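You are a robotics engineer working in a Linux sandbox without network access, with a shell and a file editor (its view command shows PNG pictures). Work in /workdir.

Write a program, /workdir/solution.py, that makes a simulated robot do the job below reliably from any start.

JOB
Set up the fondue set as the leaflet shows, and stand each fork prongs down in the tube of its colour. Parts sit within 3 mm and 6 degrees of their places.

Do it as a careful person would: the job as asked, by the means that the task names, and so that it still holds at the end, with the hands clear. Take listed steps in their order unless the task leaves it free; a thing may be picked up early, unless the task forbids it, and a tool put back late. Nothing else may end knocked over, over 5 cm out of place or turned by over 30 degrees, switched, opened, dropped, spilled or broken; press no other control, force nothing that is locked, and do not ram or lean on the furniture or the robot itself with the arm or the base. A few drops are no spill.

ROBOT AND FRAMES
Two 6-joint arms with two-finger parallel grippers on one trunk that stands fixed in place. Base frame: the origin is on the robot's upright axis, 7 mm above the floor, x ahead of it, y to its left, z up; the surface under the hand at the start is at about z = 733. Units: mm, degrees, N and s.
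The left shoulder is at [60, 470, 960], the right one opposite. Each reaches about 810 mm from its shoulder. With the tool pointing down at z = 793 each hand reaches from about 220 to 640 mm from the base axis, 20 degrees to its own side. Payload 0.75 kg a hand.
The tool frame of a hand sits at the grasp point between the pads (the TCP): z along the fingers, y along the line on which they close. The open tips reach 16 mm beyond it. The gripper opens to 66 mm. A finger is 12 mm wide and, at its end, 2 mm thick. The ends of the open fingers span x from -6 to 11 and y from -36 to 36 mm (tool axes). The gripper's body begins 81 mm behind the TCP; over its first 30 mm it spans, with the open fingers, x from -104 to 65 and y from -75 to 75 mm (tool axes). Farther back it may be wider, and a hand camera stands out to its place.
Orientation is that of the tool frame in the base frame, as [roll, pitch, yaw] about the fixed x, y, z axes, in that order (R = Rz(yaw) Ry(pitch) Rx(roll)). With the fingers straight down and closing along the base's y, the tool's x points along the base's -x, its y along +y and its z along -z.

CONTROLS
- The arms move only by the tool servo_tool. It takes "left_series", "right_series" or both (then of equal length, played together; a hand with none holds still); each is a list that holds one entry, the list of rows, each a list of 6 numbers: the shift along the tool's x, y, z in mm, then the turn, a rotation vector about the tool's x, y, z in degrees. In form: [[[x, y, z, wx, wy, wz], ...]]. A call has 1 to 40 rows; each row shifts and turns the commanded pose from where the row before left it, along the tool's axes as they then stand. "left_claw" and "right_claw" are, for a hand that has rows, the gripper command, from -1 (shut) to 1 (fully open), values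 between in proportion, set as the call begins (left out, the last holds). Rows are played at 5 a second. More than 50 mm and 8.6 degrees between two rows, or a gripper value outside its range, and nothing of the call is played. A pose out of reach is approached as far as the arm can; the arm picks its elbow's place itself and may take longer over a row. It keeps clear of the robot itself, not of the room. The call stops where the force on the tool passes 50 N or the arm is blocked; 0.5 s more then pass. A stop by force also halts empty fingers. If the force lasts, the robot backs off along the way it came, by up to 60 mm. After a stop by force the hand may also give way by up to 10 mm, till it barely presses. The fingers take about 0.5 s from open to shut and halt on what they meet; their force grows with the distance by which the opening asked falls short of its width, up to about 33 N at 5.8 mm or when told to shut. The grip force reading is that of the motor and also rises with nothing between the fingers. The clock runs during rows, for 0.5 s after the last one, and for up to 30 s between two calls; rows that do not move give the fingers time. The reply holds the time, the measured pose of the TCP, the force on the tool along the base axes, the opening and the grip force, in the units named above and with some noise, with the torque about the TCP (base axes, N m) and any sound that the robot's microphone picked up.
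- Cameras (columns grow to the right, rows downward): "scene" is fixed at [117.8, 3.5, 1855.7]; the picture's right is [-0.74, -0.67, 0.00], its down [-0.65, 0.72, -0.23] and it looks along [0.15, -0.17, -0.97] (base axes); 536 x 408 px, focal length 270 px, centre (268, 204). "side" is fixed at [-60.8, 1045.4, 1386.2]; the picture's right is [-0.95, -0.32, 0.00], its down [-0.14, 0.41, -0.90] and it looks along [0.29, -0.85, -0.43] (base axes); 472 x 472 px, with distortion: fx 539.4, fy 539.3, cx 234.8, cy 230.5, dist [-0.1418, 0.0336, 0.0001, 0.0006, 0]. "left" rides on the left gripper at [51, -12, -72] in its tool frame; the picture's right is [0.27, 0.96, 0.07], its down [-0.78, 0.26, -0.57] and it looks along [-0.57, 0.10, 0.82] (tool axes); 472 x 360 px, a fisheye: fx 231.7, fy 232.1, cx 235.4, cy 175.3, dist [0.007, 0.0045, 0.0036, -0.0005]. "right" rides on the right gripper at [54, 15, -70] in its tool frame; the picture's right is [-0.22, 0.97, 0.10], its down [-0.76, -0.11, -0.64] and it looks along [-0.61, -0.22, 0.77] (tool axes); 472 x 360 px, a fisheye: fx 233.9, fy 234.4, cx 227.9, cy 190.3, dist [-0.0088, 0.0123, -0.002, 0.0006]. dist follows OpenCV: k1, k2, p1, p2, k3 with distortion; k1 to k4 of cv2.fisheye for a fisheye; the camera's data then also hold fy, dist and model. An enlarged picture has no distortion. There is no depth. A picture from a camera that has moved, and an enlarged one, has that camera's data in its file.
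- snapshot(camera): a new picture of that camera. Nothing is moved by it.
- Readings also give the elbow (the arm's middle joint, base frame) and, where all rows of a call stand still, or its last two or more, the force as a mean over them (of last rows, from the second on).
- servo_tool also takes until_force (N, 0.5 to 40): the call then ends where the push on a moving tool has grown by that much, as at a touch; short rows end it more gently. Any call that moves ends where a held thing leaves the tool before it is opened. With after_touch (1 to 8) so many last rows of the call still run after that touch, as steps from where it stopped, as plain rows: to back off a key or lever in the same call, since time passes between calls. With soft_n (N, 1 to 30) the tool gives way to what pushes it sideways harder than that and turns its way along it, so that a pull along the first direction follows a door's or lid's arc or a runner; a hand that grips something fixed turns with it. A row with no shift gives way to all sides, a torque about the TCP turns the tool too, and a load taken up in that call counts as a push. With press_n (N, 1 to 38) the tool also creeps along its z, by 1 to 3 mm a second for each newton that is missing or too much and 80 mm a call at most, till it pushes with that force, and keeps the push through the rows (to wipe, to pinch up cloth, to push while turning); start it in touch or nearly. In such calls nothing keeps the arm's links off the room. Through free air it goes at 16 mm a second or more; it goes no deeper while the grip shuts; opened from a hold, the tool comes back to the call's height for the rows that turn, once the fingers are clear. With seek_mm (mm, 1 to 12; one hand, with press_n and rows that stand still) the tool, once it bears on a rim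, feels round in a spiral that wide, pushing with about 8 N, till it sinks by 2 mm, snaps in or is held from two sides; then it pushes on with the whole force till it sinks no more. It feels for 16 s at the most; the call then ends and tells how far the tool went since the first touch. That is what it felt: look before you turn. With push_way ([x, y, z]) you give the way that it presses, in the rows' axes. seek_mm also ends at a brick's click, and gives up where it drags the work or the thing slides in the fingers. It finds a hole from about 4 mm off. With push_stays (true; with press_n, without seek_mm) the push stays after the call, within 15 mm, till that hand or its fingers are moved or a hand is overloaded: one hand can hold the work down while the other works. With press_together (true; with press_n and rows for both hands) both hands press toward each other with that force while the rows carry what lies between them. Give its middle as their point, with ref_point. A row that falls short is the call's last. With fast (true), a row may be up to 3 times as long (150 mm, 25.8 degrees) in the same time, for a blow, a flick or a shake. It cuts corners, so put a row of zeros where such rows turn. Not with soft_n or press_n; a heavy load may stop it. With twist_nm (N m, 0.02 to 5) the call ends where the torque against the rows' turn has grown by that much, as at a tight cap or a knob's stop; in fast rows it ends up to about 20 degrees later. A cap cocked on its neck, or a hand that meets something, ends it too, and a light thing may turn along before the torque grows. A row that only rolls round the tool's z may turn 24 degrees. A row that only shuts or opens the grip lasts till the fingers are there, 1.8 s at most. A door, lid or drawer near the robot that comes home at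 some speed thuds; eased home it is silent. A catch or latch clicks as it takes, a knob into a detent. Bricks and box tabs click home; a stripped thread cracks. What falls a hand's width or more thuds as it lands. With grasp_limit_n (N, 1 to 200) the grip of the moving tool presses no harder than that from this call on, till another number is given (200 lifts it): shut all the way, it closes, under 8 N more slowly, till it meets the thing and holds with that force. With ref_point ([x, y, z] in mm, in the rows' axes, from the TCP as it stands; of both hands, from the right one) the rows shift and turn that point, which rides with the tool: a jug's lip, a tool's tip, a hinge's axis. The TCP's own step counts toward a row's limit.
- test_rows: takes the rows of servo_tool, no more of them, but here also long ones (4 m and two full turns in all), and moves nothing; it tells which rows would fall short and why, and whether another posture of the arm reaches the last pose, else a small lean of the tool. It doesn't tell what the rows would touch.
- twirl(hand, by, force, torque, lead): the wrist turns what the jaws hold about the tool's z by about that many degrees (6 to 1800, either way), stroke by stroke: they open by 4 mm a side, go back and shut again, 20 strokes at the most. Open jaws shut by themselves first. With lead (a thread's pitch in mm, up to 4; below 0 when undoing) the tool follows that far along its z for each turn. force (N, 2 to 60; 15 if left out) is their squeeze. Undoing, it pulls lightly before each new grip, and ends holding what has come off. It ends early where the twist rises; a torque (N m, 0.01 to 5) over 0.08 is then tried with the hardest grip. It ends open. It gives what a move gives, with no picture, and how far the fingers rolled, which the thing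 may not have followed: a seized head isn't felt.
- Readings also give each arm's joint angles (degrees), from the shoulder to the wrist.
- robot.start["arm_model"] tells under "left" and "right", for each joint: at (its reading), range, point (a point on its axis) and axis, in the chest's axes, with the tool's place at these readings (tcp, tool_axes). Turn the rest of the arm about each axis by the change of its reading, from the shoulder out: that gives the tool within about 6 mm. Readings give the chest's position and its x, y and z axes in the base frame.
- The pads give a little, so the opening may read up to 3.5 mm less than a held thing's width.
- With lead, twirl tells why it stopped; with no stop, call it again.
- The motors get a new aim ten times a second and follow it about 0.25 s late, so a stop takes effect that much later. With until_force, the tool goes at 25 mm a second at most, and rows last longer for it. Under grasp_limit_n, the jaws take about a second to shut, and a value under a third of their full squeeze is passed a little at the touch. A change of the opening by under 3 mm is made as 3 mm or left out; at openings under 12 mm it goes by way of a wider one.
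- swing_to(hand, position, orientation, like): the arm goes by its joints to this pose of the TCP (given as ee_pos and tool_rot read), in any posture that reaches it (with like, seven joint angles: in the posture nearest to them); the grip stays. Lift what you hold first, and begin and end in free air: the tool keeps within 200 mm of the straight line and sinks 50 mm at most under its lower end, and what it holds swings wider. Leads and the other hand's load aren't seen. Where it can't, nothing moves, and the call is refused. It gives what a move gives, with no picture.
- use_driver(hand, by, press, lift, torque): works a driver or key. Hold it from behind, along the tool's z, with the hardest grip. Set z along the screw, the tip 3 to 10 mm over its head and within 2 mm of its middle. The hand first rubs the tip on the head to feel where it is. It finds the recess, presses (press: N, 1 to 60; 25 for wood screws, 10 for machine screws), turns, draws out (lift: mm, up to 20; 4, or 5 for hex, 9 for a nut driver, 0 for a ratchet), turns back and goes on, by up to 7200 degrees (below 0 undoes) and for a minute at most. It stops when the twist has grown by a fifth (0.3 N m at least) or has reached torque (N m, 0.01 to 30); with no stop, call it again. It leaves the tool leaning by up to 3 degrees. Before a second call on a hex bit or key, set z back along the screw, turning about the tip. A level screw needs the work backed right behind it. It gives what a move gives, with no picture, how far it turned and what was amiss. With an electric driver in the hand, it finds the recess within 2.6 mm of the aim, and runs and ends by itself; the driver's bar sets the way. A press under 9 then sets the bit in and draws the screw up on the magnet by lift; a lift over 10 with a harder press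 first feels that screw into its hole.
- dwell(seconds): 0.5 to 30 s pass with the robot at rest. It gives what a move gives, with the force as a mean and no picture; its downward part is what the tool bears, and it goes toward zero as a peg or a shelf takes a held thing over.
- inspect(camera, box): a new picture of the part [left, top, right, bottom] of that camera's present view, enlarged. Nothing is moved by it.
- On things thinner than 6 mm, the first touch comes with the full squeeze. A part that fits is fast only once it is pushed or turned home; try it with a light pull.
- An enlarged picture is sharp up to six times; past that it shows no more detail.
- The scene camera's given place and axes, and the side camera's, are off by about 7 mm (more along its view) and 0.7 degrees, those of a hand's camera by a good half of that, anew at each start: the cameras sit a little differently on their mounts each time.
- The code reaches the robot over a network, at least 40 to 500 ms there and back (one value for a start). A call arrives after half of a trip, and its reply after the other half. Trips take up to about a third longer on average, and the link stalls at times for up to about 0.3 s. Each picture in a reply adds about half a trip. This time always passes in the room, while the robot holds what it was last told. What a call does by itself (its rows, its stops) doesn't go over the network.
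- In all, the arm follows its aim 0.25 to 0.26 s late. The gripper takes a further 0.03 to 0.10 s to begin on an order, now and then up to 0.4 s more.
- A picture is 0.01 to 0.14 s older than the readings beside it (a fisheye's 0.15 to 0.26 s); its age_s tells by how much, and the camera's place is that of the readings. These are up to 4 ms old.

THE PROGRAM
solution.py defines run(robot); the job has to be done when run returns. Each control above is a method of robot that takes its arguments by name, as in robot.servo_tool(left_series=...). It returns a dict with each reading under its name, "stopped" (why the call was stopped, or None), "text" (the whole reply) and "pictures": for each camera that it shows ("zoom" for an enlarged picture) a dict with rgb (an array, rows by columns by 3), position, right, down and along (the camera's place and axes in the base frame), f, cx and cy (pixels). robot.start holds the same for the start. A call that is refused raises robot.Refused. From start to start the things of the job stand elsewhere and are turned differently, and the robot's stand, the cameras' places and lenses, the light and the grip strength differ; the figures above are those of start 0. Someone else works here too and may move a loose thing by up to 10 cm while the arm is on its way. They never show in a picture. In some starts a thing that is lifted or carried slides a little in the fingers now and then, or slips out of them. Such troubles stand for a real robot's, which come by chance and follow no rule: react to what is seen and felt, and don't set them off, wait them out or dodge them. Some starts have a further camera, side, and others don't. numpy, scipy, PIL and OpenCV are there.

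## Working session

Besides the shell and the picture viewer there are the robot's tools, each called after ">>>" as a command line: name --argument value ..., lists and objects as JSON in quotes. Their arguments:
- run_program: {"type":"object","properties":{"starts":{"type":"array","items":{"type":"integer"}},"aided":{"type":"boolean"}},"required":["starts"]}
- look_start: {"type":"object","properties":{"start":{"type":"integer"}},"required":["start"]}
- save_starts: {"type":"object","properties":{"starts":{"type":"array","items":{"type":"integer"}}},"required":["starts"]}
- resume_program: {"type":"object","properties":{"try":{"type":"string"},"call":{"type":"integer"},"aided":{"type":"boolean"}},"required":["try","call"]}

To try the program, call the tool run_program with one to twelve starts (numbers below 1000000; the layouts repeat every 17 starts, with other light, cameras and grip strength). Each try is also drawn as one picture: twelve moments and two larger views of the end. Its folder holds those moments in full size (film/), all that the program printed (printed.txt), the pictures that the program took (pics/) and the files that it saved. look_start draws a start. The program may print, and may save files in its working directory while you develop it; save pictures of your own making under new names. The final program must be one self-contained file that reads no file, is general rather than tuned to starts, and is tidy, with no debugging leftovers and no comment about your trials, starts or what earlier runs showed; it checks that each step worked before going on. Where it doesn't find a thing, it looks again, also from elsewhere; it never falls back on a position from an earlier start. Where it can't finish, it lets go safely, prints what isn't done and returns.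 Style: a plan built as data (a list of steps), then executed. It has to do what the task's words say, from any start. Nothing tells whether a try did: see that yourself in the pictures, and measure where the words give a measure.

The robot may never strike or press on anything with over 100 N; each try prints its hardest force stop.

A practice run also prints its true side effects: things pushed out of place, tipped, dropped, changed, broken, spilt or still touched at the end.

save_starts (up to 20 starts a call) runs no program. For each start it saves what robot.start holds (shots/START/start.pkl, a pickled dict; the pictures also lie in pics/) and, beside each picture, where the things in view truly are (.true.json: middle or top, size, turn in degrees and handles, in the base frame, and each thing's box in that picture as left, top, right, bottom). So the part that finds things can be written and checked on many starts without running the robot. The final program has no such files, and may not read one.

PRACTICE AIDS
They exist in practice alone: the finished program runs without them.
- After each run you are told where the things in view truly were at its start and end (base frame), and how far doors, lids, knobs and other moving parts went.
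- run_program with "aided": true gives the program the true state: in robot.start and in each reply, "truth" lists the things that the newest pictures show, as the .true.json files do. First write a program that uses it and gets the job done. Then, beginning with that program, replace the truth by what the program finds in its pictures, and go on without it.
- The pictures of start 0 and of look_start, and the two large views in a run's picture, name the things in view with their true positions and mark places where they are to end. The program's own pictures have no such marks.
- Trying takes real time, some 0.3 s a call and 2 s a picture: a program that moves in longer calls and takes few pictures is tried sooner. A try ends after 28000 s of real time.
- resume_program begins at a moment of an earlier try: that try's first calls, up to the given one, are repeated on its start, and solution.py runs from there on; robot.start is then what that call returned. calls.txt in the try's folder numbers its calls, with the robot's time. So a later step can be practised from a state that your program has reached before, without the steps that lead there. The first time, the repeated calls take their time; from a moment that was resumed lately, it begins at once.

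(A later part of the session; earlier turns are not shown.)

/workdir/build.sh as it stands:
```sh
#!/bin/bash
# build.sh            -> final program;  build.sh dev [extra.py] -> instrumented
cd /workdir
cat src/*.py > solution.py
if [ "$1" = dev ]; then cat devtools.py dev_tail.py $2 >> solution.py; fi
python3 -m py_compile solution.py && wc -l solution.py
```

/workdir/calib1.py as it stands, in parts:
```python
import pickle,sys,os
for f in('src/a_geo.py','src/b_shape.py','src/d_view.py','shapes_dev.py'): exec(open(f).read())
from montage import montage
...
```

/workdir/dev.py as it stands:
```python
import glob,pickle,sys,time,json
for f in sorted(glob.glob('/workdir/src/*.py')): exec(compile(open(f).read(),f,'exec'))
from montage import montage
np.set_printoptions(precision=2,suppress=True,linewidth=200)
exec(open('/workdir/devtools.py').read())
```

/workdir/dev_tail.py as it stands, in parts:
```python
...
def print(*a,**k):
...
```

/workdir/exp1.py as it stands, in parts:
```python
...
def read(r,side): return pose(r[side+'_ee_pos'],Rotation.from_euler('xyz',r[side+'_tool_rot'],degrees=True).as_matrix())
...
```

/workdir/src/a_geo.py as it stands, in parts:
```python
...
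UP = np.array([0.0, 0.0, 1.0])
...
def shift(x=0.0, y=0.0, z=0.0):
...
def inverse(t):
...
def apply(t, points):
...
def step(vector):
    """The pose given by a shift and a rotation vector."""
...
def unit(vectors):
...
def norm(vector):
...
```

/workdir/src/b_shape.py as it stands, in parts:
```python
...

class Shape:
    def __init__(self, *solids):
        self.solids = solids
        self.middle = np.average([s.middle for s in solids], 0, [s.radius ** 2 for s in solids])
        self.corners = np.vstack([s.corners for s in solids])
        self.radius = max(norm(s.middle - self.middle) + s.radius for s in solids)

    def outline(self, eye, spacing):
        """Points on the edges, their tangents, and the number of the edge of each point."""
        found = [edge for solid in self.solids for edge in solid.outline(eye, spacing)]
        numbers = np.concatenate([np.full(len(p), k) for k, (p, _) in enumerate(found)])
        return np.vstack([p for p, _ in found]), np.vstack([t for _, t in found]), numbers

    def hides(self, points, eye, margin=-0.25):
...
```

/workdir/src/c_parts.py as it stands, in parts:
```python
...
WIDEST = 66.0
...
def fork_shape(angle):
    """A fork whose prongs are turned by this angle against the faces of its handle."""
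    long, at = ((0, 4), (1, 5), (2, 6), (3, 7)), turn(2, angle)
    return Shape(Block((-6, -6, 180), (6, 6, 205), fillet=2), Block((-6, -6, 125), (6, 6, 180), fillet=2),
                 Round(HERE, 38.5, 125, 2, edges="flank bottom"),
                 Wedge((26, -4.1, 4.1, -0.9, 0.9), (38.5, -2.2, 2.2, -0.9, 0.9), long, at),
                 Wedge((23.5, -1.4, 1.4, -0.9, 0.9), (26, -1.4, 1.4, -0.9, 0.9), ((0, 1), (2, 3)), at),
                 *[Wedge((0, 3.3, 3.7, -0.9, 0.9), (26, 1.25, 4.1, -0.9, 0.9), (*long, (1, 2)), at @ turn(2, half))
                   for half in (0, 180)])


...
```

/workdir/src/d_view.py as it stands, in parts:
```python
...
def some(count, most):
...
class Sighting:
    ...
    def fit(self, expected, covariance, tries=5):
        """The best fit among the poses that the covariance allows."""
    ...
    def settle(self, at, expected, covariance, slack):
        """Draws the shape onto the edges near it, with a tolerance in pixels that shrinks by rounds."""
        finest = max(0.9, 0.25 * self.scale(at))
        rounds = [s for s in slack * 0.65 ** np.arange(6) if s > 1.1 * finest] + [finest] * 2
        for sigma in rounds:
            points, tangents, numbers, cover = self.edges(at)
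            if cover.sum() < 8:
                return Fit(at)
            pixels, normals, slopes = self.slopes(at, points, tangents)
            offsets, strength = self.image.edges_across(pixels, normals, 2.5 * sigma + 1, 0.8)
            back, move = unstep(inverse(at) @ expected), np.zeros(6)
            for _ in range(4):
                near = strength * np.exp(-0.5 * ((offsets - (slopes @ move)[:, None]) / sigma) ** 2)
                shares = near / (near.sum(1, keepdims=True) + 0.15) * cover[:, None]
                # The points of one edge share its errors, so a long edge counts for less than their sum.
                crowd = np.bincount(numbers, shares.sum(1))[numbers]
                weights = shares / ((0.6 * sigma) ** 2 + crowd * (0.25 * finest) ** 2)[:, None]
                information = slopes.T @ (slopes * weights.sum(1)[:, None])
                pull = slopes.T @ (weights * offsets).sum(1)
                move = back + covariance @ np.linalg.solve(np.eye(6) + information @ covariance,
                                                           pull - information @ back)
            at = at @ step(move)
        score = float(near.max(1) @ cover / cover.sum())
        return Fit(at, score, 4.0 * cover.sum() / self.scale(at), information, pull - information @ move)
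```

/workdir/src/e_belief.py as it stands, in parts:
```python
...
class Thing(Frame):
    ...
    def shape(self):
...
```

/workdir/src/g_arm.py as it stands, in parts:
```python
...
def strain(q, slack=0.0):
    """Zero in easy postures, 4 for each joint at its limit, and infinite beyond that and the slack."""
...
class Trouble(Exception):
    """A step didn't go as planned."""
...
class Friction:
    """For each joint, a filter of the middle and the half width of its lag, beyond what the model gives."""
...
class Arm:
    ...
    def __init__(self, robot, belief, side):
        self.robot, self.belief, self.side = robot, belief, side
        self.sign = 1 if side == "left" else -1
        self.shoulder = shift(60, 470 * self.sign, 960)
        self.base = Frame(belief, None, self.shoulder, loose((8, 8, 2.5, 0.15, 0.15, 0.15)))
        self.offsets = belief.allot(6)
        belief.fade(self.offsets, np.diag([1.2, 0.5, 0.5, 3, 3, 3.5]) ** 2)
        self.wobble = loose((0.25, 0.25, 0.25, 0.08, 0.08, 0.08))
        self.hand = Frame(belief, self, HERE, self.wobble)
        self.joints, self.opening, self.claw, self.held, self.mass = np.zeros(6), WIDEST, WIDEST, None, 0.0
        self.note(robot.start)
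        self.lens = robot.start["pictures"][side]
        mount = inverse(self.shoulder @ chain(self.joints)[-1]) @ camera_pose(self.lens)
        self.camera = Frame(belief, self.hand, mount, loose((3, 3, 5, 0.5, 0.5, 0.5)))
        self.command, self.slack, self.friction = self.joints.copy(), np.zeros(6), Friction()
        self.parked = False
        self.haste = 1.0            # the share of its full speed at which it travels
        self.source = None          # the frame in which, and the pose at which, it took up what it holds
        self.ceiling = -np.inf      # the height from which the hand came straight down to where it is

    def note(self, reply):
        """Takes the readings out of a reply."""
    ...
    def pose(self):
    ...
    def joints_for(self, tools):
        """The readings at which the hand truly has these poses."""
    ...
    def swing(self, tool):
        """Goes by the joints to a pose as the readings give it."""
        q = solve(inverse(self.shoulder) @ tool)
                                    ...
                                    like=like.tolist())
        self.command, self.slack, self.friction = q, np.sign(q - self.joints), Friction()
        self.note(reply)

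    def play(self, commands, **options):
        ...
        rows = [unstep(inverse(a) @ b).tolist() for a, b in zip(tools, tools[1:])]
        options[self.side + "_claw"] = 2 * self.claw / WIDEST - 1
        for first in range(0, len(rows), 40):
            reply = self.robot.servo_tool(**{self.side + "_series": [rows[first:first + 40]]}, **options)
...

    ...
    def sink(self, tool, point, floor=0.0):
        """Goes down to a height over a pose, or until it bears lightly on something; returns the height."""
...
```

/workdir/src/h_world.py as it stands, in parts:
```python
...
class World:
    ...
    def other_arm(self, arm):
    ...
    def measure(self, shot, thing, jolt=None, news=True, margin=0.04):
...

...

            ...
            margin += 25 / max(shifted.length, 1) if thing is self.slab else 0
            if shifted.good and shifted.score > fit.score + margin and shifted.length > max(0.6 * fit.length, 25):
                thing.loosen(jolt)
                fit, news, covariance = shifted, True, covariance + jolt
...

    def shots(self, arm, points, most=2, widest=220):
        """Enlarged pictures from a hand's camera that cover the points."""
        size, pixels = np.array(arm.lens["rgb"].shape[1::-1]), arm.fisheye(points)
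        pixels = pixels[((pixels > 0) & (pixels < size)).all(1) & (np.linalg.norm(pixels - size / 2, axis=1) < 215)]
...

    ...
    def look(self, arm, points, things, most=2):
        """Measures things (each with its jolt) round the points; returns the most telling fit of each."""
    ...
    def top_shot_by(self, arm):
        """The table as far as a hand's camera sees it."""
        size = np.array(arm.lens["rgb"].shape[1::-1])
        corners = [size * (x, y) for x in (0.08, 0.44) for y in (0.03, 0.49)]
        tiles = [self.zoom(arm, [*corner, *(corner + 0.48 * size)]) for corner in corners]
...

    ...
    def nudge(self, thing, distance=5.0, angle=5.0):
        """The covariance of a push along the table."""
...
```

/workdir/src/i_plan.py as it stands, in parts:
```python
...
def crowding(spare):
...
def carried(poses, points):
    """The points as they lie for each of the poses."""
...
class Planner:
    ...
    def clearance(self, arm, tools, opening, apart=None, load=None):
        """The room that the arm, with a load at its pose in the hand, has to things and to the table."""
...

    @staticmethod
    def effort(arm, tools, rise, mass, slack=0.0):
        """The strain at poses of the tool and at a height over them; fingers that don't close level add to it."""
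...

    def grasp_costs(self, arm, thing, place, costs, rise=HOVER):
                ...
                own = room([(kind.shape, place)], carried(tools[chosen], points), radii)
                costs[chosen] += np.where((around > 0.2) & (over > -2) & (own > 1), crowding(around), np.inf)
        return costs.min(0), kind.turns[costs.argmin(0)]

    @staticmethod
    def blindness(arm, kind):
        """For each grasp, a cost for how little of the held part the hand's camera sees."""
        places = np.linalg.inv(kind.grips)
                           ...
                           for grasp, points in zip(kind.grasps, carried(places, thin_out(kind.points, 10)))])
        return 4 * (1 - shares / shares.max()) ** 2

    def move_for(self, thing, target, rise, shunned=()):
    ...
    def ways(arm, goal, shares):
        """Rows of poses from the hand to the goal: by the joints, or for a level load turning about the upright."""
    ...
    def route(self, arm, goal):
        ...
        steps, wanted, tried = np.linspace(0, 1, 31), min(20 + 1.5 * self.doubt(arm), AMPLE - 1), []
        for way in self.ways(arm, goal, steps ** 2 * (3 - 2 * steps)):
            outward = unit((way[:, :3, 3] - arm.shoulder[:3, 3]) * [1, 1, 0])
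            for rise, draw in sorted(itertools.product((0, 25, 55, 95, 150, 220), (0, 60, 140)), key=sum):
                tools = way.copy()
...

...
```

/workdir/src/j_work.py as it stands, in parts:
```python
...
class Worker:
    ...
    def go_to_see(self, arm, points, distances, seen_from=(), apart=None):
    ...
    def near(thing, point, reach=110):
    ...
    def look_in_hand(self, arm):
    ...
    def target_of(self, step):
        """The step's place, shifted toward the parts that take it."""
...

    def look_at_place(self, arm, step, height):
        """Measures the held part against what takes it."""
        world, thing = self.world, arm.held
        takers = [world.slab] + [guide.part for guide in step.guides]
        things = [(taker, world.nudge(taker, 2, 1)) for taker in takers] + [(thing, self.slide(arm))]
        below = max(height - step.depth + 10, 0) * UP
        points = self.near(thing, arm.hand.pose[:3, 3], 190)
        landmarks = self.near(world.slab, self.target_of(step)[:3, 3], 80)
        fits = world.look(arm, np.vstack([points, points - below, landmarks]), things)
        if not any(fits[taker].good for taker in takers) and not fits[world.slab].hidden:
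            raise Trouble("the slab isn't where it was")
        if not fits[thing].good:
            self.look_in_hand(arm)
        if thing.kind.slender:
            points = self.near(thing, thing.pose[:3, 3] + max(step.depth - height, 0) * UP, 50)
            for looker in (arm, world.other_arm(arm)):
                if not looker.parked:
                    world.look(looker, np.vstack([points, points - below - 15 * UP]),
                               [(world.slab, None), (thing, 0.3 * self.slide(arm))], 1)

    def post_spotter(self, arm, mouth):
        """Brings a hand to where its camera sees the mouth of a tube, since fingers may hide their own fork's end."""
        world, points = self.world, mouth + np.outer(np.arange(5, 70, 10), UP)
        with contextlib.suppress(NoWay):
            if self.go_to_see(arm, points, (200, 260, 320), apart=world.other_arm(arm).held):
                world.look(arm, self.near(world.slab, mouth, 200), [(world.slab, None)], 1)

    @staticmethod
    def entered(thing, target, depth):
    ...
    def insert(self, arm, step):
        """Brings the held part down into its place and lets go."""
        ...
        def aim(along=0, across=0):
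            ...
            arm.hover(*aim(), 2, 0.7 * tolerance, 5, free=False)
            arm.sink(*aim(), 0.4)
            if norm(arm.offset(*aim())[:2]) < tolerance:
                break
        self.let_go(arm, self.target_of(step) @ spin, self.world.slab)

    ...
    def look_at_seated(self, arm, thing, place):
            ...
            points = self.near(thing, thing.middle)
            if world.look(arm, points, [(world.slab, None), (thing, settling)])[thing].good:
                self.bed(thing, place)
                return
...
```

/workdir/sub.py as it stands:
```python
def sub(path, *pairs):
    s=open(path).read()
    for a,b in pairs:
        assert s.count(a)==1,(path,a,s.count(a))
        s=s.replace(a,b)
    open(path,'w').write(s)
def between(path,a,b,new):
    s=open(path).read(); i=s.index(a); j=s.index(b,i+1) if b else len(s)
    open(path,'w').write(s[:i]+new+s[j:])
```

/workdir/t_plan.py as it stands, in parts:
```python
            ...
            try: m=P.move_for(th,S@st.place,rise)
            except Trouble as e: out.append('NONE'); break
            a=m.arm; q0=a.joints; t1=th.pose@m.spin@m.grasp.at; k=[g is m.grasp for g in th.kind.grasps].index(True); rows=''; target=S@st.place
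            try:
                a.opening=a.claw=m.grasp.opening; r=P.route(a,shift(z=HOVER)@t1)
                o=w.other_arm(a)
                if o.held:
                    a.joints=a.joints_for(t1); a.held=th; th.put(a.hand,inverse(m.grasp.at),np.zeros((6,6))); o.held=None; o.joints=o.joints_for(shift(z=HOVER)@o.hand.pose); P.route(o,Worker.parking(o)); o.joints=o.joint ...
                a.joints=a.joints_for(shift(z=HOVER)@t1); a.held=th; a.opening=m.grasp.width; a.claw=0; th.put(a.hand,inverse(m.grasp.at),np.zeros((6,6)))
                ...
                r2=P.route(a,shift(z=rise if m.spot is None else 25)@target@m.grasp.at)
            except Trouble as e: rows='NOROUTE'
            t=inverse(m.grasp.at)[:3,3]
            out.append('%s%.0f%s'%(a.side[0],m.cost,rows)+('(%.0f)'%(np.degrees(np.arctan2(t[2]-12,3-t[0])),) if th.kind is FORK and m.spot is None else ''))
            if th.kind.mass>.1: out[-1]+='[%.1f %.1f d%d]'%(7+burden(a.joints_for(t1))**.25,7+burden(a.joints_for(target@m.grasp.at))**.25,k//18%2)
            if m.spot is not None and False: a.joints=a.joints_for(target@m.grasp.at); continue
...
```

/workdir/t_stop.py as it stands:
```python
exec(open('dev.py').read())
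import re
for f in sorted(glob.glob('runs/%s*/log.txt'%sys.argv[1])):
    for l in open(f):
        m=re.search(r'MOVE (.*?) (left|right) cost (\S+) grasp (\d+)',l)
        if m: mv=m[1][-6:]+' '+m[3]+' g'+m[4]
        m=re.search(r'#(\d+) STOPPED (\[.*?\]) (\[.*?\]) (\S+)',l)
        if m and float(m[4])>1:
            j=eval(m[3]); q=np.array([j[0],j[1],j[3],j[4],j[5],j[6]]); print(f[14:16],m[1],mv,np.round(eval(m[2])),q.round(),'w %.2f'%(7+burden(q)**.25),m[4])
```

```bash
cd /workdir && cat > /tmp/e.py <<'E'
import sys; sys.path.insert(0,'/workdir')
from sub import *
sub('src/b_shape.py',('''class Shape:
    def __init__(self, *solids):
        self.solids = solids
''','''class Shape:
    """Solids that move together; the clarity tells how plainly their edges show."""

    def __init__(self, *solids, clarity=1.0):
        self.solids, self.clarity = solids, clarity
'''))
sub('src/c_parts.py',('''                   for half in (0, 180)])''','''                   for half in (0, 180)], clarity=0.82)'''))
sub('src/d_view.py',('score = float(near.max(1) @ cover / cover.sum())','score = float(near.max(1) @ cover / cover.sum()) / self.shape.clarity'))
sub('src/g_arm.py',("""        self.parked = False
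        self.haste""","""        self.parked, self.settled = False, True
        self.haste"""),
("""        self.command, self.slack, self.friction = q, np.sign(q - self.joints), Friction()
""","""        self.command, self.slack, self.friction, self.settled = q, np.sign(q - self.joints), Friction(), False
"""),
("""        options[self.side + "_claw"] = 2 * self.claw / WIDEST - 1
""","""        options[self.side + "_claw"], self.settled = 2 * self.claw / WIDEST - 1, False
"""))
sub('src/h_world.py',("""            if shifted.good and shifted.score > fit.score + margin and shifted.length > max(0.6 * fit.length, 25):
""","""            lowest = apply(inverse(shot.back @ self.table.pose) @ shifted.at, thing.kind.points)[:, 2].min()
            if (shifted.good and shifted.score > fit.score + margin and lowest > -5
                    and shifted.length > max(0.6 * fit.length, 25)):
"""),
('''    def shots(self, arm, points, most=2, widest=220):
        """Enlarged pictures from a hand's camera that cover the points."""
''','''    def settle(self):
        """Lets the arms come to rest, since a picture is older than the readings beside it."""
        if not all(arm.settled for arm in self.arms):
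            reply = self.robot.dwell(seconds=0.5)
            for arm in self.arms:
                arm.note(reply)
                arm.settled = True

    def shots(self, arm, points, most=2, widest=220):
        """Enlarged pictures from a hand's camera that cover the points."""
        self.settle()
'''),
('''        """The table as far as a hand's camera sees it."""
''','''        """The table as far as a hand's camera sees it."""
        self.settle()
'''))
sub('src/i_plan.py',("""                costs[chosen] += np.where((around > 0.2) & (over > -2) & (own > 1), crowding(around), np.inf)
""","""                costs[chosen] += np.where((around > 0.2) & (over > -2) & (own > 1),
                                          crowding(around) - 0.7 * np.minimum(over, 0), np.inf)
"""),
('''a cost for how little of the held part the hand's camera sees."""''','''a cost for how little of the held part the hand's camera sees, and how nearly edge on."""'''),
("""        return 4 * (1 - shares / shares.max()) ** 2
""","""        elevations = unit(carried(kind.grips, eye[None])[:, 0] - kind.points[:, 2].max() * UP)[:, 2]
        return 4 * (1 - shares / shares.max()) ** 2 + 7 * kind.level * np.maximum(1 - elevations / 0.42, 0) ** 2
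"""))
between('src/j_work.py','    def look_at_place(','    @staticmethod\n    def entered','''    def look_at_place(self, arm, step, height):
        """Measures the held part, and then its foot against what takes it, with every camera that is near."""
        world, thing, slide = self.world, arm.held, self.slide(arm)
        takers, found = [world.slab] + [guide.part for guide in step.guides], set()
        if thing.kind.slender:
            self.look_in_hand(arm)
        reach, around, slide = (50, 30, 0.3 * slide) if thing.kind.slender else (190, 80, slide)
        lookers = [looker for looker in (world.other_arm(arm), arm) if not looker.parked]
        for looker in lookers:
            points = np.vstack([self.near(thing, thing.pose[:3, 3] + max(step.depth - height, 0) * UP, reach),
                                self.near(world.slab, apply(self.target_of(step), step.depth * UP), around)])
            things = [(taker, None if taker in found else world.nudge(taker, 2, 1)) for taker in takers]
            fits = world.look(looker, points, things + [(thing, slide)])
            found |= {seen for seen, fit in fits.items() if fit.good}
        if found.isdisjoint(takers) and not fits[world.slab].hidden:
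            raise Trouble("the slab isn't where it was")
        if thing not in found:
            self.look_in_hand(arm)

    def post_spotter(self, arm, place):
        """Brings the other hand to where its camera will see the foot of the held part at this place."""
        world, spotter, outline = self.world, self.world.other_arm(arm), arm.held.kind.points
        points = apply(place, outline[outline[:, 2] < 65])
        with contextlib.suppress(NoWay):
            if self.go_to_see(spotter, points[some(len(points), 40)], (200, 260, 320), apart=arm.held):
                world.look(spotter, self.near(world.slab, place[:3, 3], 200), [(world.slab, None)], 1)

''')
sub('src/j_work.py',("""        if thing.kind.slender:
            self.post_spotter(self.world.other_arm(arm), apply(target, step.depth * UP))
""","""        self.post_spotter(arm, shift(z=step.depth + 5) @ target @ spin)
"""),
("""            arm.sink(*aim(), 0.4)
            if norm(""","""            arm.sink(*aim(), 0.4)
            if thing.kind.level:
                self.look_at_place(arm, step, 0)
            if norm("""),
("""            if world.look(arm, points, [(world.slab, None), (thing, settling)])[thing].good:
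""","""            fits = [world.look(looker, points, [(world.slab, None), (thing, settling)])[thing]
                    for looker in (world.other_arm(arm), arm) if not looker.parked]
            if any(fit.good for fit in fits):
"""))
E
python3 /tmp/e.py && sed -i 's/7+burden(a.joints_for(t1))\*\*.25,7+burden(a.joints_for(target@m.grasp.at))\*\*.25,k\/\/18%2/burden(a.joints_for(t1),th.kind.mass),burden(a.joints_for(target@m.grasp.at),th.kind.mass),k%11/' t_plan.py && sed -i "s/'w %.2f'%(7+burden(q)\*\*.25)/'w %.2f'%burden(q,.2)/" t_stop.py && (python3 t_plan.py 0 2 4 6 8 10 12 14 16 > /tmp/p1 2>&1 & python3 t_plan.py 1 3 5 7 9 11 13 15 > /tmp/p2 2>&1; wait; cat /tmp/p1 /tmp/p2 | sort -n)
```

```text
0 [ 468. -141.] 60  r2 r2 r1 r1 r1 r0 l8[0.0 0.0 d5]>r2[0.0 0.0 d4] r1[0.0 0.0 d6] l5>r1(25) l2(16) l4(-0) l1(-0) t38
1 [549. -80.] -78  r3 r3 r3 r6 r1 r0 l10[0.1 0.7 d5]>r3[0.0 0.1 d8] r2[0.0 0.3 d8] r2(41) l4>r0(16) l4>r0(16) l4>r0(8) t35
2 [560. -86.] -77  r2 r3 r2 r8 r1 r0 l11[0.0 0.1 d5]>r4[0.0 0.1 d8] r3[0.0 1.2 d8] l5>r0(16) r0(16) l4>r0(8) l4>r0(8) t34
3 [547. -91.] 177  r8>r4 r4 l10>r5 r9 r1 r0 l10[0.0 0.1 d5]>r4[0.0 0.2 d8] r2[0.0 0.6 d8] l1(16) l1(16) l3(8) l6>r0(8) t30
4 [ 515. -206.] -113  r1 r2 r1 r1 r0 r0 l11[0.2 0.0 d7]>r2[0.0 0.0 d5] r2[0.3 0.3 d6] l5>r0NOROUTE(8) l4>r0(25) l4>r0(8) l4>r0(8) t47
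5 [ 527. -100.] -85  r2 r3 l5>r1 r3 r1 r0 l9[0.1 0.0 d5]>r3[0.0 0.0 d3] r4[0.7 1.4 d3] l4>r0(16) l4>r0(8) l4>r0(8) l5>r0(8) t41
6 [547. -30.] -83  r6>l2 r7 r2 r10>l6 r4 r1 l5[0.1 0.6 d8] r14[0.9 0.5 d7]>l7[1.8 1.8 d8] l4>r0(25) l5>r0(16) l4>r0(8) l4>r0(8) t48
7 [ 634. -161.] -107  r17 r7 r7>r2 r12 r6 r1 l25[6.6 0.7 d2]>r10[0.0 6.1 d2] r16[0.0 0.0 d5]>r12[0.0 10.2 d8] l5>r1(33) l5>r0(25) l6>r1(-0) l5>r0(25) t47
8 [553. -72.] -84  r9>r5 r4 r3 r9 r3 r0 l10[0.0 0.0 d5]>r4[0.0 0.7 d8] r7[0.0 0.0 d6]>r3[0.0 1.4 d8] l4>r0(16) l4>r0(16) l4>r0(8) l4>r0(8) t41
9 [ 534. -162.] -38  r3 r2 r2 r1 r0 r0 l11[1.2 0.0 d2]>r3[0.0 0.0 d5] r2[0.5 0.0 d6] l5>r1(25) l6>r1(8) l5>r1(8) l4>r0(16) t42
10 [ 589. -117.] -91  r6 r4 r3 r9 r2 r0 l15[2.0 0.0 d2]>r5[0.0 1.2 d8] r38[29.4 0.0 d8]>r4[0.0 1.8 d8] l5>r0(16) l4>r0(16) l4>r0(8) l4>r0(8) t40
11 [603. -80.] -89  r18>l14 r11 r5 r22 r6 r1 l19[0.0 0.0 d5]>r13[0.0 8.1 d8] r23[0.0 0.0 d5]>r19[0.0 17.2 d8] l4>r0(25) l4>r0(16) l4>r0(8) l4>r0(8) t48
12 [ 593. -117.] -89  r7 r4 r3 r12 r3 r0 l11[0.0 0.0 d4]>r5[0.0 0.7 d8] r4[0.0 2.2 d8] l5>r0(25) l4>r0(16) l4>r0(8) l4>r0(8) t32
13 [ 582. -120.] -106  r6 r4 r3 r6 r4 r0 l21[3.6 0.0 d2]>r6[0.1 1.6 d2] r8[0.0 0.0 d5]>r4[0.0 2.0 d8] l4>r0(16) l4>r0(25) l4>r0(16) l4>r0(16) t35
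14 [538. -55.] -168  r8 r5 l12>l8 r16 r1 r1 l14[0.0 0.0 d7]>r7[0.0 2.6 d2] r5[0.0 4.1 d8] l3(-0) l1(8) l4(-0) l4>r0NOROUTE(8) t35
15 [555. -44.] -91  l3 r7 r7>r2 r13 r5 r1 l11[0.0 4.2 d8] r13[0.0 9.6 d8] l4>r0(16) l4>r0(16) l6>r0(16) l4>r0(8) t37
16 [ 549. -128.] -108  r5 r3 l6>r2 r3 r2 r0 l11[1.6 0.0 d7]>r3[0.0 0.3 d3] r4[1.6 0.8 d8] r4(41) l4>r0(25) l4>r0(8) l4>r0(8) t14
```

```bash
cd /workdir && cat > /tmp/t.py <<'E'
src=open('t_plan.py').read().replace("except Trouble as e: rows='NOROUTE'","""except Trouble as e:
                rows='NOROUTE'; print(e,'held',a.held is not None,a.joints)
                if a.held:
                    goal=shift(z=rise)@target@m.grasp.at; print(a.joints_for(goal)); steps=np.linspace(0,1,31)
                    way=P.ways(a,goal,steps**2*(3-2*steps))[0]
                    for rs in (0,25,55,95,150,220):
                        tools=way.copy(); tools[:,:3,3]+=np.sin(np.pi*steps)[:,None]*rs*UP; path=a.joints_for(tools); print(rs,np.isinf(strain(path[1:],6)).any(),np.abs(np.diff(path,axis=0)).max().round(),path[:,4].min().round(),np.minimum(*P.clearance(a,tools,12,th,th)).round().astype(int)[::2])""")
exec(src)
E
python3 /tmp/t.py 4 14
```

```text
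the right arm finds no free way held True [61.14 48.47 65.43 -7.9  62.44 64.57]
[-9.41 29.16 94.26 82.54 86.77 56.7 ]
0 False 5.0 62.0 [37 38 27 10 -7 -7 -7 -7 -7 -7  3 15 13 10 20 25]
25 False 5.0 62.0 [ 37  42  36  17  -7 -11  -7  -7  -5   1  10  14  14  19  26  25]
55 False 5.0 62.0 [37 45 45 19  2 -3 -3 -4 -1  6 19 18 27 31 32 25]
95 False 5.0 62.0 [37 45 45 22 -2 -3 -3 -4  2 13 29 44 45 45 40 25]
150 False 5.0 62.0 [37 45 45 25 -3 -1 11  5  9 27 42 45 45 45 45 25]
220 False 5.0 62.0 [37 45 45 25 15 45 45 45 45 45 45 45 45 45 45 25]
4 [ 515. -206.] -113  r1 r2 r1 r1 r0 r0 l11[0.2 0.0 d7]>r2[0.0 0.0 d5] r2[0.3 0.3 d6] l5>r0NOROUTE(8) l4>r0(25) l4>r0(8) l4>r0(8) t19
the right arm finds no free way held True [62.93 42.92 74.34 -3.78 55.42 24.88]
[16.29 36.58 78.82 78.12 96.12 63.21]
0 False 4.0 55.0 [ 37  30  12 -10  -8  -8 -11 -14 -11  -9  -9   0  -1   7  20  25]
25 False 4.0 55.0 [ 37  30  12 -10 -10  -8  -9  -9  -7  -9  -8   0   5  18  26  25]
55 False 4.0 55.0 [ 37  30  12 -10 -10  -8  -9  -9  -1  -3   5  11  16  24  30  25]
95 False 4.0 55.0 [ 37  30  12 -10 -10  -5  -1   7   3  -2   7  12  18  25  30  25]
150 False 4.0 55.0 [37 30 13  6  4  2 -1  7  0 -2  7 14 20 26 30 25]
220 False 5.0 55.0 [37 30 20 29  4  4 14 24 15 13 15 18 22 26 30 25]
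14 [538. -55.] -168  r8 r5 l12>l8 r16 r1 r1 l14[0.0 0.0 d7]>r7[0.0 2.6 d2] r5[0.0 4.1 d8] l3(-0) l1(8) l4(-0) l4>r0NOROUTE(8) t17
```

```bash
cd /workdir && cat > /tmp/e.py <<'E'
import sys; sys.path.insert(0,'/workdir')
from sub import *
sub('src/i_plan.py',("""        for way in self.ways(arm, goal, steps ** 2 * (3 - 2 * steps)):
""","""        timings = [t ** 2 * (3 - 2 * t) for t in (steps, np.clip(1.6 * steps - 0.35, 0, 1))]
        for way in (way for shares in timings for way in self.ways(arm, goal, shares)):
"""),("(0, 25, 55, 95, 150, 220), (0, 60, 140)","(0, 25, 55, 95, 150, 220, 300), (0, 60, 140)"))
E
python3 /tmp/e.py; python3 t_plan.py 4 14; ./build.sh dev
```

```text
4 [ 515. -206.] -113  r1 r2 r1 r1 r0 r0 l11[0.2 0.0 d7]>r2[0.0 0.0 d5] r2[0.3 0.3 d6] l5>r0(8) l4>r0(25) l4>r0(8) l4>r0(8) t19
14 [538. -55.] -168  r8 r5 l12>l8 r16 r1 r1 l14[0.0 0.0 d7]>r7[0.0 2.6 d2] r5[0.0 4.1 d8] l3(-0) l1(8) l4(-0) l4>r0(8) t16
2347 solution.py
```

>>> run_program --starts '[0,1,2,3,5,6,7,9,11,15]' --aided true

```text
start 0: the program ran to its end; ended at 2167 s after 1380 calls; force stops 0; side effects: none; picture: runs/030_start0/film.png
truly, at the start (base frame, mm): slate slab middle [468.0, -141.0, 777.0], turned 60.0 degrees; burner cup middle [236.0, -132.0, 744.0], turned -96.0 degrees; fuel paste tin middle [240.0, -341.0, 747.0], turned -70.0 degrees; burner cover middle [274.0, 34.0, 741.0], turned 176.0 degrees; stove leg middle [264.0, -453.0, 783.0], turned -74.0 degrees; stove leg middle [243.0, -489.0, 783.0], turned 43.0 degrees; stove leg middle [221.0, -526.0, 783.0], turned 84.0 degrees; iron ring middle [460.0, 202.0, 748.0], turned 83.0 degrees; small caquelon middle [485.0, -463.0, 767.0], turned -136.0 degrees; long fork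 middle [279.0, 237.0, 739.0], turned -88.0 degrees; long fork middle [228.0, 217.0, 739.0], turned -88.0 degrees; long fork middle [347.0, 163.0, 739.0], turned -92.0 degrees; long fork middle [312.0, 220.0, 739.0], turned -95.0 degrees; wooden rest middle [464.0, 201.0, 739.0], turned -112.0 degrees; leg block middle [243.0, -489.0, 746.0], turned -120.0 degrees; leaflet middle [758.0, -66.0, 866.0], turned -94.0 degrees
truly, at the end (base frame, mm): slate slab middle [469.0, -141.0, 777.0], turned 60.0 degrees; burner cup middle [465.0, -198.0, 761.0], turned 45.0 degrees; fuel paste tin middle [446.0, -179.0, 768.0], turned -11.0 degrees; burner cover middle [472.0, -187.0, 780.0], turned 75.0 degrees; stove leg middle [446.0, -246.0, 795.0], turned -164.0 degrees; stove leg middle [389.0, -147.0, 795.0], turned -167.0 degrees; stove leg middle [503.0, -147.0, 795.0], turned -65.0 degrees; iron ring middle [446.0, -181.0, 833.0], turned -60.0 degrees; small caquelon middle [425.0, -214.0, 869.0], turned 59.0 degrees; long fork middle [468.0, -7.0, 853.0], turned -180.0 degrees; long fork middle [588.0, -76.0, 853.0], turned 166.0 degrees; long fork middle [506.0, -35.0, 853.0], turned 165.0 degrees; long fork middle [550.0, -54.0, 852.0], turned 104.0 degrees; leg block middle [243.0, -490.0, 746.0], turned -121.0 degrees
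The fondue set is set up.

start 1: the program ran to its end; ended at 1714 s after 1056 calls; force stops 0; side effects: none; picture: runs/030_start1/film.png
truly, at the start (base frame, mm): slate slab middle [549.0, -80.0, 782.0], turned -78.0 degrees; burner cup middle [376.0, -150.0, 749.0], turned 120.0 degrees; fuel paste tin middle [356.0, -282.0, 752.0], turned 31.0 degrees; burner cover middle [338.0, -12.0, 746.0], turned -145.0 degrees; stove leg middle [388.0, -404.0, 788.0], turned 178.0 degrees; stove leg middle [376.0, -445.0, 788.0], turned -36.0 degrees; stove leg middle [364.0, -485.0, 788.0], turned 86.0 degrees; iron ring middle [573.0, 199.0, 753.0], turned 104.0 degrees; small caquelon middle [590.0, -385.0, 772.0], turned -138.0 degrees; long fork middle [286.0, 196.0, 744.0], turned 98.0 degrees; long fork middle [441.0, 258.0, 744.0], turned -76.0 degrees; long fork middle [324.0, 271.0, 744.0], turned -81.0 degrees; long fork middle [373.0, 223.0, 744.0], turned 89.0 degrees; leg block middle [376.0, -445.0, 751.0], turned -106.0 degrees; wooden rest middle [576.0, 196.0, 744.0], turned -86.0 degrees
truly, at the end (base frame, mm): slate slab middle [549.0, -80.0, 782.0], turned -78.0 degrees; burner cup middle [513.0, -35.0, 766.0], turned -92.0 degrees; fuel paste tin middle [541.0, -36.0, 773.0], turned 89.0 degrees; burner cover middle [516.0, -48.0, 785.0], turned -63.0 degrees; stove leg middle [520.0, -99.0, 800.0], turned 147.0 degrees; stove leg middle [495.0, 13.0, 800.0], turned -66.0 degrees; stove leg middle [604.0, -22.0, 800.0], turned 10.0 degrees; iron ring middle [540.0, -37.0, 838.0], turned -78.0 degrees; small caquelon middle [532.0, 2.0, 874.0], turned -77.0 degrees; long fork middle [638.0, -174.0, 858.0],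 turned 177.0 degrees; long fork middle [513.0, -205.0, 858.0], turned -76.0 degrees; long fork middle [599.0, -184.0, 858.0], turned -90.0 degrees; long fork middle [557.0, -193.0, 858.0], turned -76.0 degrees; leg block middle [374.0, -444.0, 751.0], turned -108.0 degrees
The fondue set is set up.

start 2: the program ran to its end; ended at 1294 s after 921 calls; force stops 0; side effects: none; picture: runs/030_start2/film.png
truly, at the start (base frame, mm): slate slab middle [560.0, -86.0, 777.0], turned -77.0 degrees; burner cup middle [345.0, -143.0, 744.0], turned -177.0 degrees; fuel paste tin middle [405.0, -233.0, 747.0], turned -73.0 degrees; burner cover middle [353.0, 48.0, 741.0], turned -29.0 degrees; stove leg middle [435.0, -406.0, 783.0], turned -150.0 degrees; stove leg middle [425.0, -447.0, 783.0], turned -45.0 degrees; stove leg middle [415.0, -487.0, 783.0], turned 27.0 degrees; iron ring middle [544.0, 170.0, 748.0], turned -54.0 degrees; small caquelon middle [642.0, -370.0, 767.0], turned -102.0 degrees; long fork middle [326.0, 221.0, 739.0], turned 84.0 degrees; long fork middle [281.0, 134.0, 739.0], turned 90.0 degrees; long fork middle [374.0, 223.0, 739.0], turned 96.0 degrees; long fork middle [441.0, 231.0, 739.0], turned 79.0 degrees; leg block middle [425.0, -447.0, 746.0], turned -104.0 degrees; wooden rest middle [541.0, 173.0, 739.0], turned -89.0 degrees
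truly, at the end (base frame, mm): slate slab middle [616.0, -63.0, 777.0], turned -77.0 degrees; burner cup middle [578.0, -17.0, 761.0], turned -95.0 degrees; fuel paste tin middle [605.0, -20.0, 768.0], turned 0.0 degrees; burner cover middle [582.0, -32.0, 780.0], turned -62.0 degrees; stove leg middle [435.0, -406.0, 783.0], turned -151.0 degrees; stove leg middle [586.0, -82.0, 795.0], turned -62.0 degrees; stove leg middle [560.0, 29.0, 795.0], turned -72.0 degrees; iron ring middle [544.0, 170.0, 748.0], turned -54.0 degrees; small caquelon middle [642.0, -370.0, 767.0], turned -102.0 degrees; long fork middle [705.0, -153.0, 853.0], turned 179.0 degrees; long fork middle [576.0, -192.0, 853.0], turned -90.0 degrees; long fork middle [659.0, -172.0, 853.0], turned -120.0 degrees; long fork middle [624.0, -178.0, 853.0], turned -107.0 degrees; leg block middle [424.0, -447.0, 746.0], turned -105.0 degrees
Not done: stand a leg in its socket; set the iron ring on the legs; set the caquelon on the ring.

start 3: the program ran to its end; ended at 1364 s after 1015 calls; force stops 0; side effects: none; picture: runs/030_start3/film.png
truly, at the start (base frame, mm): slate slab middle [547.0, -91.0, 776.0], turned 177.0 degrees; burner cup middle [296.0, -63.0, 743.0], turned 179.0 degrees; fuel paste tin middle [285.0, -183.0, 746.0], turned -112.0 degrees; burner cover middle [326.0, 72.0, 740.0], turned 14.0 degrees; stove leg middle [269.0, -297.0, 782.0], turned 29.0 degrees; stove leg middle [276.0, -338.0, 782.0], turned 55.0 degrees; stove leg middle [283.0, -379.0, 782.0], turned -73.0 degrees; iron ring middle [542.0, 241.0, 747.0], turned -71.0 degrees; small caquelon middle [504.0, -301.0, 766.0], turned -160.0 degrees; long fork middle [246.0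, 277.0, 738.0], turned -93.0 degrees; long fork middle [316.0, 297.0, 738.0], turned 88.0 degrees; long fork middle [403.0, 296.0, 738.0], turned 83.0 degrees; long fork middle [349.0, 297.0, 738.0], turned -95.0 degrees; wooden rest middle [538.0, 238.0, 738.0], turned -92.0 degrees; leg block middle [276.0, -338.0, 745.0], turned -81.0 degrees
truly, at the end (base frame, mm): slate slab middle [549.0, -90.0, 776.0], turned 177.0 degrees; burner cup middle [602.0, -67.0, 760.0], turned 160.0 degrees; fuel paste tin middle [593.0, -92.0, 767.0], turned 33.0 degrees; burner cover middle [587.0, -66.0, 779.0], turned -166.0 degrees; stove leg middle [653.0, -64.0, 794.0], turned 136.0 degrees; stove leg middle [539.0, -56.0, 794.0], turned -153.0 degrees; stove leg middle [589.0, -159.0, 794.0], turned -127.0 degrees; iron ring middle [593.0, -93.0, 832.0], turned 177.0 degrees; small caquelon middle [633.0, -95.0, 868.0], turned 176.0 degrees; long fork middle [436.0, -147.0, 852.0], turned 145.0 degrees; long fork middle [441.0, -13.0, 852.0], turned 177.0 degrees; long fork middle [437.0, -101.0, 852.0], turned 162.0 degrees; long fork middle [432.0, -61.0, 852.0], turned 176.0 degrees
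The fondue set is set up.

start 5: the program ran to its end; ended at 1792 s after 1054 calls; force stops 0; side effects: none; picture: runs/030_start5/film.png
truly, at the start (base frame, mm): slate slab middle [527.0, -100.0, 776.0], turned -85.0 degrees; burner cup middle [293.0, -116.0, 744.0], turned 173.0 degrees; fuel paste tin middle [357.0, -267.0, 747.0], turned -21.0 degrees; burner cover middle [324.0, 44.0, 740.0], turned 166.0 degrees; stove leg middle [356.0, -345.0, 782.0], turned -82.0 degrees; stove leg middle [327.0, -375.0, 782.0], turned -135.0 degrees; stove leg middle [298.0, -406.0, 782.0], turned -68.0 degrees; iron ring middle [562.0, 226.0, 747.0], turned -21.0 degrees; small caquelon middle [534.0, -416.0, 766.0], turned 102.0 degrees; long fork middle [428.0, 275.0, 739.0], turned -84.0 degrees; long fork middle [323.0, 244.0, 739.0], turned -100.0 degrees; long fork middle [369.0, 289.0, 739.0], turned -96.0 degrees; long fork middle [263.0, 251.0, 739.0], turned -107.0 degrees; wooden rest middle [559.0, 224.0, 739.0], turned -62.0 degrees; leg block middle [327.0, -375.0, 745.0], turned -133.0 degrees
truly, at the end (base frame, mm): slate slab middle [527.0, -100.0, 776.0], turned -85.0 degrees; burner cup middle [496.0, -50.0, 761.0], turned -100.0 degrees; fuel paste tin middle [523.0, -55.0, 768.0], turned 29.0 degrees; burner cover middle [498.0, -64.0, 779.0], turned -71.0 degrees; stove leg middle [495.0, -115.0, 794.0], turned 162.0 degrees; stove leg middle [485.0, -1.0, 794.0], turned -177.0 degrees; stove leg middle [589.0, -50.0, 794.0], turned -174.0 degrees; iron ring middle [523.0, -55.0, 832.0], turned 155.0 degrees; small caquelon middle [520.0, -16.0, 868.0], turned -84.0 degrees; long fork middle [601.0, -201.0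, 852.0], turned -103.0 degrees; long fork middle [474.0, -216.0, 852.0], turned -70.0 degrees; long fork middle [553.0, -210.0, 852.0], turned -86.0 degrees; long fork middle [517.0, -211.0, 852.0], turned 139.0 degrees
The fondue set is set up.

start 6: the program ran to its end; ended at 2372 s after 1271 calls; force stops 0; side effects: none; picture: runs/030_start6/film.png
truly, at the start (base frame, mm): slate slab middle [547.0, -30.0, 781.0], turned -83.0 degrees; burner cup middle [344.0, -82.0, 749.0], turned 34.0 degrees; fuel paste tin middle [441.0, -241.0, 752.0], turned -77.0 degrees; burner cover middle [313.0, 98.0, 745.0], turned 12.0 degrees; stove leg middle [455.0, -372.0, 787.0], turned -111.0 degrees; stove leg middle [464.0, -413.0, 787.0], turned 32.0 degrees; stove leg middle [473.0, -454.0, 787.0], turned -16.0 degrees; iron ring middle [604.0, 241.0, 752.0], turned 108.0 degrees; small caquelon middle [628.0, -323.0, 771.0], turned -5.0 degrees; long fork middle [381.0, 231.0, 744.0], turned -90.0 degrees; long fork middle [338.0, 303.0, 744.0], turned 94.0 degrees; long fork middle [305.0, 322.0, 744.0], turned 93.0 degrees; long fork middle [438.0, 260.0, 744.0], turned -90.0 degrees; wooden rest middle [602.0, 244.0, 744.0], turned -94.0 degrees; leg block middle [464.0, -413.0, 750.0], turned -78.0 degrees
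truly, at the end (base frame, mm): slate slab middle [547.0, -30.0, 781.0], turned -83.0 degrees; burner cup middle [516.0, 20.0, 766.0], turned -100.0 degrees; fuel paste tin middle [542.0, 16.0, 773.0], turned -25.0 degrees; burner cover middle [517.0, 6.0, 784.0], turned -68.0 degrees; stove leg middle [607.0, 23.0, 799.0], turned 2.0 degrees; stove leg middle [502.0, 68.0, 799.0], turned 131.0 degrees; stove leg middle [516.0, -46.0, 799.0], turned 115.0 degrees; iron ring middle [542.0, 16.0, 837.0], turned 37.0 degrees; small caquelon middle [537.0, 54.0, 873.0], turned -83.0 degrees; long fork middle [626.0, -137.0, 857.0], turned 171.0 degrees; long fork middle [494.0, -155.0, 857.0], turned 165.0 degrees; long fork middle [587.0, -142.0, 857.0], turned 158.0 degrees; long fork middle [541.0, -149.0, 857.0], turned -83.0 degrees
The fondue set is set up.

start 7: the program ran to its end; ended at 1710 s after 1140 calls; force stops 0; side effects: none; picture: runs/030_start7/film.png
truly, at the start (base frame, mm): slate slab middle [634.0, -161.0, 782.0], turned -107.0 degrees; burner cup middle [452.0, -151.0, 750.0], turned -100.0 degrees; fuel paste tin middle [441.0, -282.0, 753.0], turned -127.0 degrees; burner cover middle [443.0, -8.0, 746.0], turned 160.0 degrees; stove leg middle [404.0, -379.0, 788.0], turned -172.0 degrees; stove leg middle [421.0, -418.0, 788.0], turned -131.0 degrees; stove leg middle [438.0, -456.0, 788.0], turned -89.0 degrees; iron ring middle [656.0, 147.0, 753.0], turned 92.0 degrees; small caquelon middle [594.0, -505.0, 772.0], turned 93.0 degrees; long fork middle [456.0, 189.0, 745.0], turned -103.0 degrees; long fork middle [500.0, 160.0, 745.0], turned -94.0 degrees; long fork middle [534.0, 99.0, 745.0],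 turned -92.0 degrees; long fork middle [412.0, 184.0, 745.0], turned -91.0 degrees; leg block middle [421.0, -418.0, 751.0], turned -67.0 degrees
truly, at the end (base frame, mm): slate slab middle [635.0, -160.0, 782.0], turned -107.0 degrees; burner cup middle [626.0, -102.0, 767.0], turned -123.0 degrees; fuel paste tin middle [648.0, -118.0, 774.0], turned -54.0 degrees; burner cover middle [620.0, -116.0, 785.0], turned -92.0 degrees; stove leg middle [711.0, -137.0, 800.0], turned -63.0 degrees; stove leg middle [634.0, -53.0, 800.0], turned -53.0 degrees; stove leg middle [600.0, -162.0, 800.0], turned -11.0 degrees; iron ring middle [649.0, -118.0, 838.0], turned 13.0 degrees; small caquelon middle [660.0, -80.0, 874.0], turned -107.0 degrees; long fork middle [663.0, -293.0, 858.0], turned -122.0 degrees; long fork middle [535.0, -250.0, 858.0], turned 133.0 degrees; long fork middle [619.0, -278.0, 858.0], turned -108.0 degrees; long fork middle [583.0, -258.0, 858.0], turned 134.0 degrees
The fondue set is set up.

start 9: the program ran to its end; ended at 1481 s after 1023 calls; force stops 0; side effects: none; picture: runs/030_start9/film.png
truly, at the start (base frame, mm): slate slab middle [534.0, -162.0, 774.0], turned -38.0 degrees; burner cup middle [326.0, -186.0, 742.0], turned 163.0 degrees; fuel paste tin middle [277.0, -350.0, 745.0], turned -77.0 degrees; burner cover middle [322.0, -28.0, 738.0], turned -7.0 degrees; stove leg middle [299.0, -434.0, 780.0], turned 160.0 degrees; stove leg middle [289.0, -475.0, 780.0], turned -79.0 degrees; stove leg middle [280.0, -516.0, 780.0], turned 171.0 degrees; iron ring middle [575.0, 72.0, 745.0], turned 78.0 degrees; small caquelon middle [549.0, -533.0, 764.0], turned 73.0 degrees; long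 fork middle [338.0, 198.0, 737.0], turned -82.0 degrees; long fork middle [424.0, 104.0, 737.0], turned 88.0 degrees; long fork middle [376.0, 202.0, 737.0], turned 100.0 degrees; long fork middle [273.0, 189.0, 737.0], turned -90.0 degrees; wooden rest middle [572.0, 72.0, 737.0], turned -95.0 degrees; leg block middle [289.0, -475.0, 743.0], turned -103.0 degrees
truly, at the end (base frame, mm): slate slab middle [534.0, -161.0, 774.0], turned -38.0 degrees; burner cup middle [477.0, -149.0, 759.0], turned -54.0 degrees; fuel paste tin middle [499.0, -132.0, 766.0], turned -175.0 degrees; burner cover middle [489.0, -157.0, 777.0], turned -23.0 degrees; stove leg middle [434.0, -123.0, 792.0], turned -149.0 degrees; stove leg middle [524.0, -194.0, 792.0], turned 86.0 degrees; stove leg middle [540.0, -81.0, 792.0], turned 124.0 degrees; iron ring middle [500.0, -134.0, 830.0], turned 82.0 degrees; small caquelon middle [469.0, -108.0, 866.0], turned -39.0 degrees; long fork middle [667.0, -180.0, 850.0], turned -111.0 degrees; long fork middle [585.0, -282.0, 850.0], turned -97.0 degrees; long fork middle [641.0, -216.0, 850.0], turned -112.0 degrees; long fork middle [602.0, -247.0, 850.0], turned -96.0 degrees; leg block middle [289.0, -475.0, 743.0], turned -103.0 degrees
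The fondue set is set up.

start 11: the program ran to its end; ended at 1807 s after 1095 calls; force stops 0; side effects: none; picture: runs/030_start11/film.png
truly, at the start (base frame, mm): slate slab middle [603.0, -80.0, 782.0], turned -89.0 degrees; burner cup middle [427.0, -173.0, 749.0], turned 102.0 degrees; fuel paste tin middle [283.0, -184.0, 752.0], turned -94.0 degrees; burner cover middle [373.0, -43.0, 746.0], turned -12.0 degrees; stove leg middle [371.0, -355.0, 788.0], turned -54.0 degrees; stove leg middle [389.0, -393.0, 788.0], turned 44.0 degrees; stove leg middle [408.0, -430.0, 788.0], turned 103.0 degrees; iron ring middle [548.0, 250.0, 753.0], turned -65.0 degrees; small caquelon middle [583.0, -382.0, 772.0], turned 50.0 degrees; long fork middle [366.0, 249.0, 744.0], turned -98.0 degrees; long fork middle [268.0, 284.0, 744.0], turned 96.0 degrees; long fork middle [309.0, 263.0, 744.0], turned -81.0 degrees; long fork middle [422.0, 274.0, 744.0], turned 93.0 degrees; wooden rest middle [551.0, 252.0, 744.0], turned -85.0 degrees; leg block middle [389.0, -393.0, 751.0], turned -64.0 degrees
truly, at the end (base frame, mm): slate slab middle [606.0, -79.0, 782.0], turned -89.0 degrees; burner cup middle [579.0, -27.0, 766.0], turned -104.0 degrees; fuel paste tin middle [605.0, -33.0, 773.0], turned 131.0 degrees; burner cover middle [580.0, -39.0, 785.0], turned -74.0 degrees; stove leg middle [671.0, -32.0, 800.0], turned 41.0 degrees; stove leg middle [571.0, 23.0, 800.0], turned 154.0 degrees; stove leg middle [573.0, -92.0, 800.0], turned -147.0 degrees; iron ring middle [605.0, -33.0, 838.0], turned 151.0 degrees; small caquelon middle [604.0, 6.0, 874.0], turned -89.0 degrees; long fork middle [673.0, -193.0, 858.0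], turned 167.0 degrees; long fork middle [545.0, -196.0, 858.0], turned 153.0 degrees; long fork middle [626.0, -194.0, 858.0], turned -103.0 degrees; long fork middle [581.0, -189.0, 858.0], turned 150.0 degrees
The fondue set is set up.

start 15: the program ran to its end; ended at 2017 s after 1409 calls; force stops 0; side effects: none; picture: runs/030_start15/film.png
truly, at the start (base frame, mm): slate slab middle [555.0, -44.0, 776.0], turned -91.0 degrees; burner cup middle [342.0, 144.0, 743.0], turned 178.0 degrees; fuel paste tin middle [376.0, -204.0, 746.0], turned 168.0 degrees; burner cover middle [417.0, -18.0, 740.0], turned 172.0 degrees; stove leg middle [404.0, -339.0, 782.0], turned 23.0 degrees; stove leg middle [407.0, -381.0, 782.0], turned 87.0 degrees; stove leg middle [409.0, -422.0, 782.0], turned 108.0 degrees; iron ring middle [571.0, 290.0, 747.0], turned 135.0 degrees; small caquelon middle [603.0, -342.0, 766.0], turned -116.0 degrees; long fork middle [278.0, 357.0, 739.0], turned 98.0 degrees; long fork middle [430.0, 370.0, 739.0], turned 89.0 degrees; long fork middle [390.0, 303.0, 739.0], turned 100.0 degrees; long fork middle [359.0, 326.0, 739.0], turned 99.0 degrees; wooden rest middle [572.0, 286.0, 738.0], turned -46.0 degrees; leg block middle [407.0, -381.0, 745.0], turned -87.0 degrees
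truly, at the end (base frame, mm): slate slab middle [555.0, -44.0, 776.0], turned -91.0 degrees; burner cup middle [530.0, 9.0, 760.0], turned -106.0 degrees; fuel paste tin middle [555.0, 2.0, 767.0], turned -119.0 degrees; burner cover middle [529.0, -7.0, 779.0], turned -72.0 degrees; stove leg middle [621.0, 0.0, 794.0], turned 179.0 degrees; stove leg middle [523.0, 59.0, 794.0], turned -157.0 degrees; stove leg middle [522.0, -55.0, 794.0], turned 74.0 degrees; iron ring middle [556.0, 1.0, 832.0], turned 149.0 degrees; small caquelon middle [556.0, 40.0, 868.0], turned -90.0 degrees; long fork middle [617.0, -159.0, 852.0], turned -104.0 degrees; long fork middle [483.0, -151.0, 852.0], turned 148.0 degrees; long fork middle [582.0, -156.0, 852.0], turned -91.0 degrees; long fork middle [537.0, -156.0, 852.0], turned -90.0 degrees
The fondue set is set up.
```

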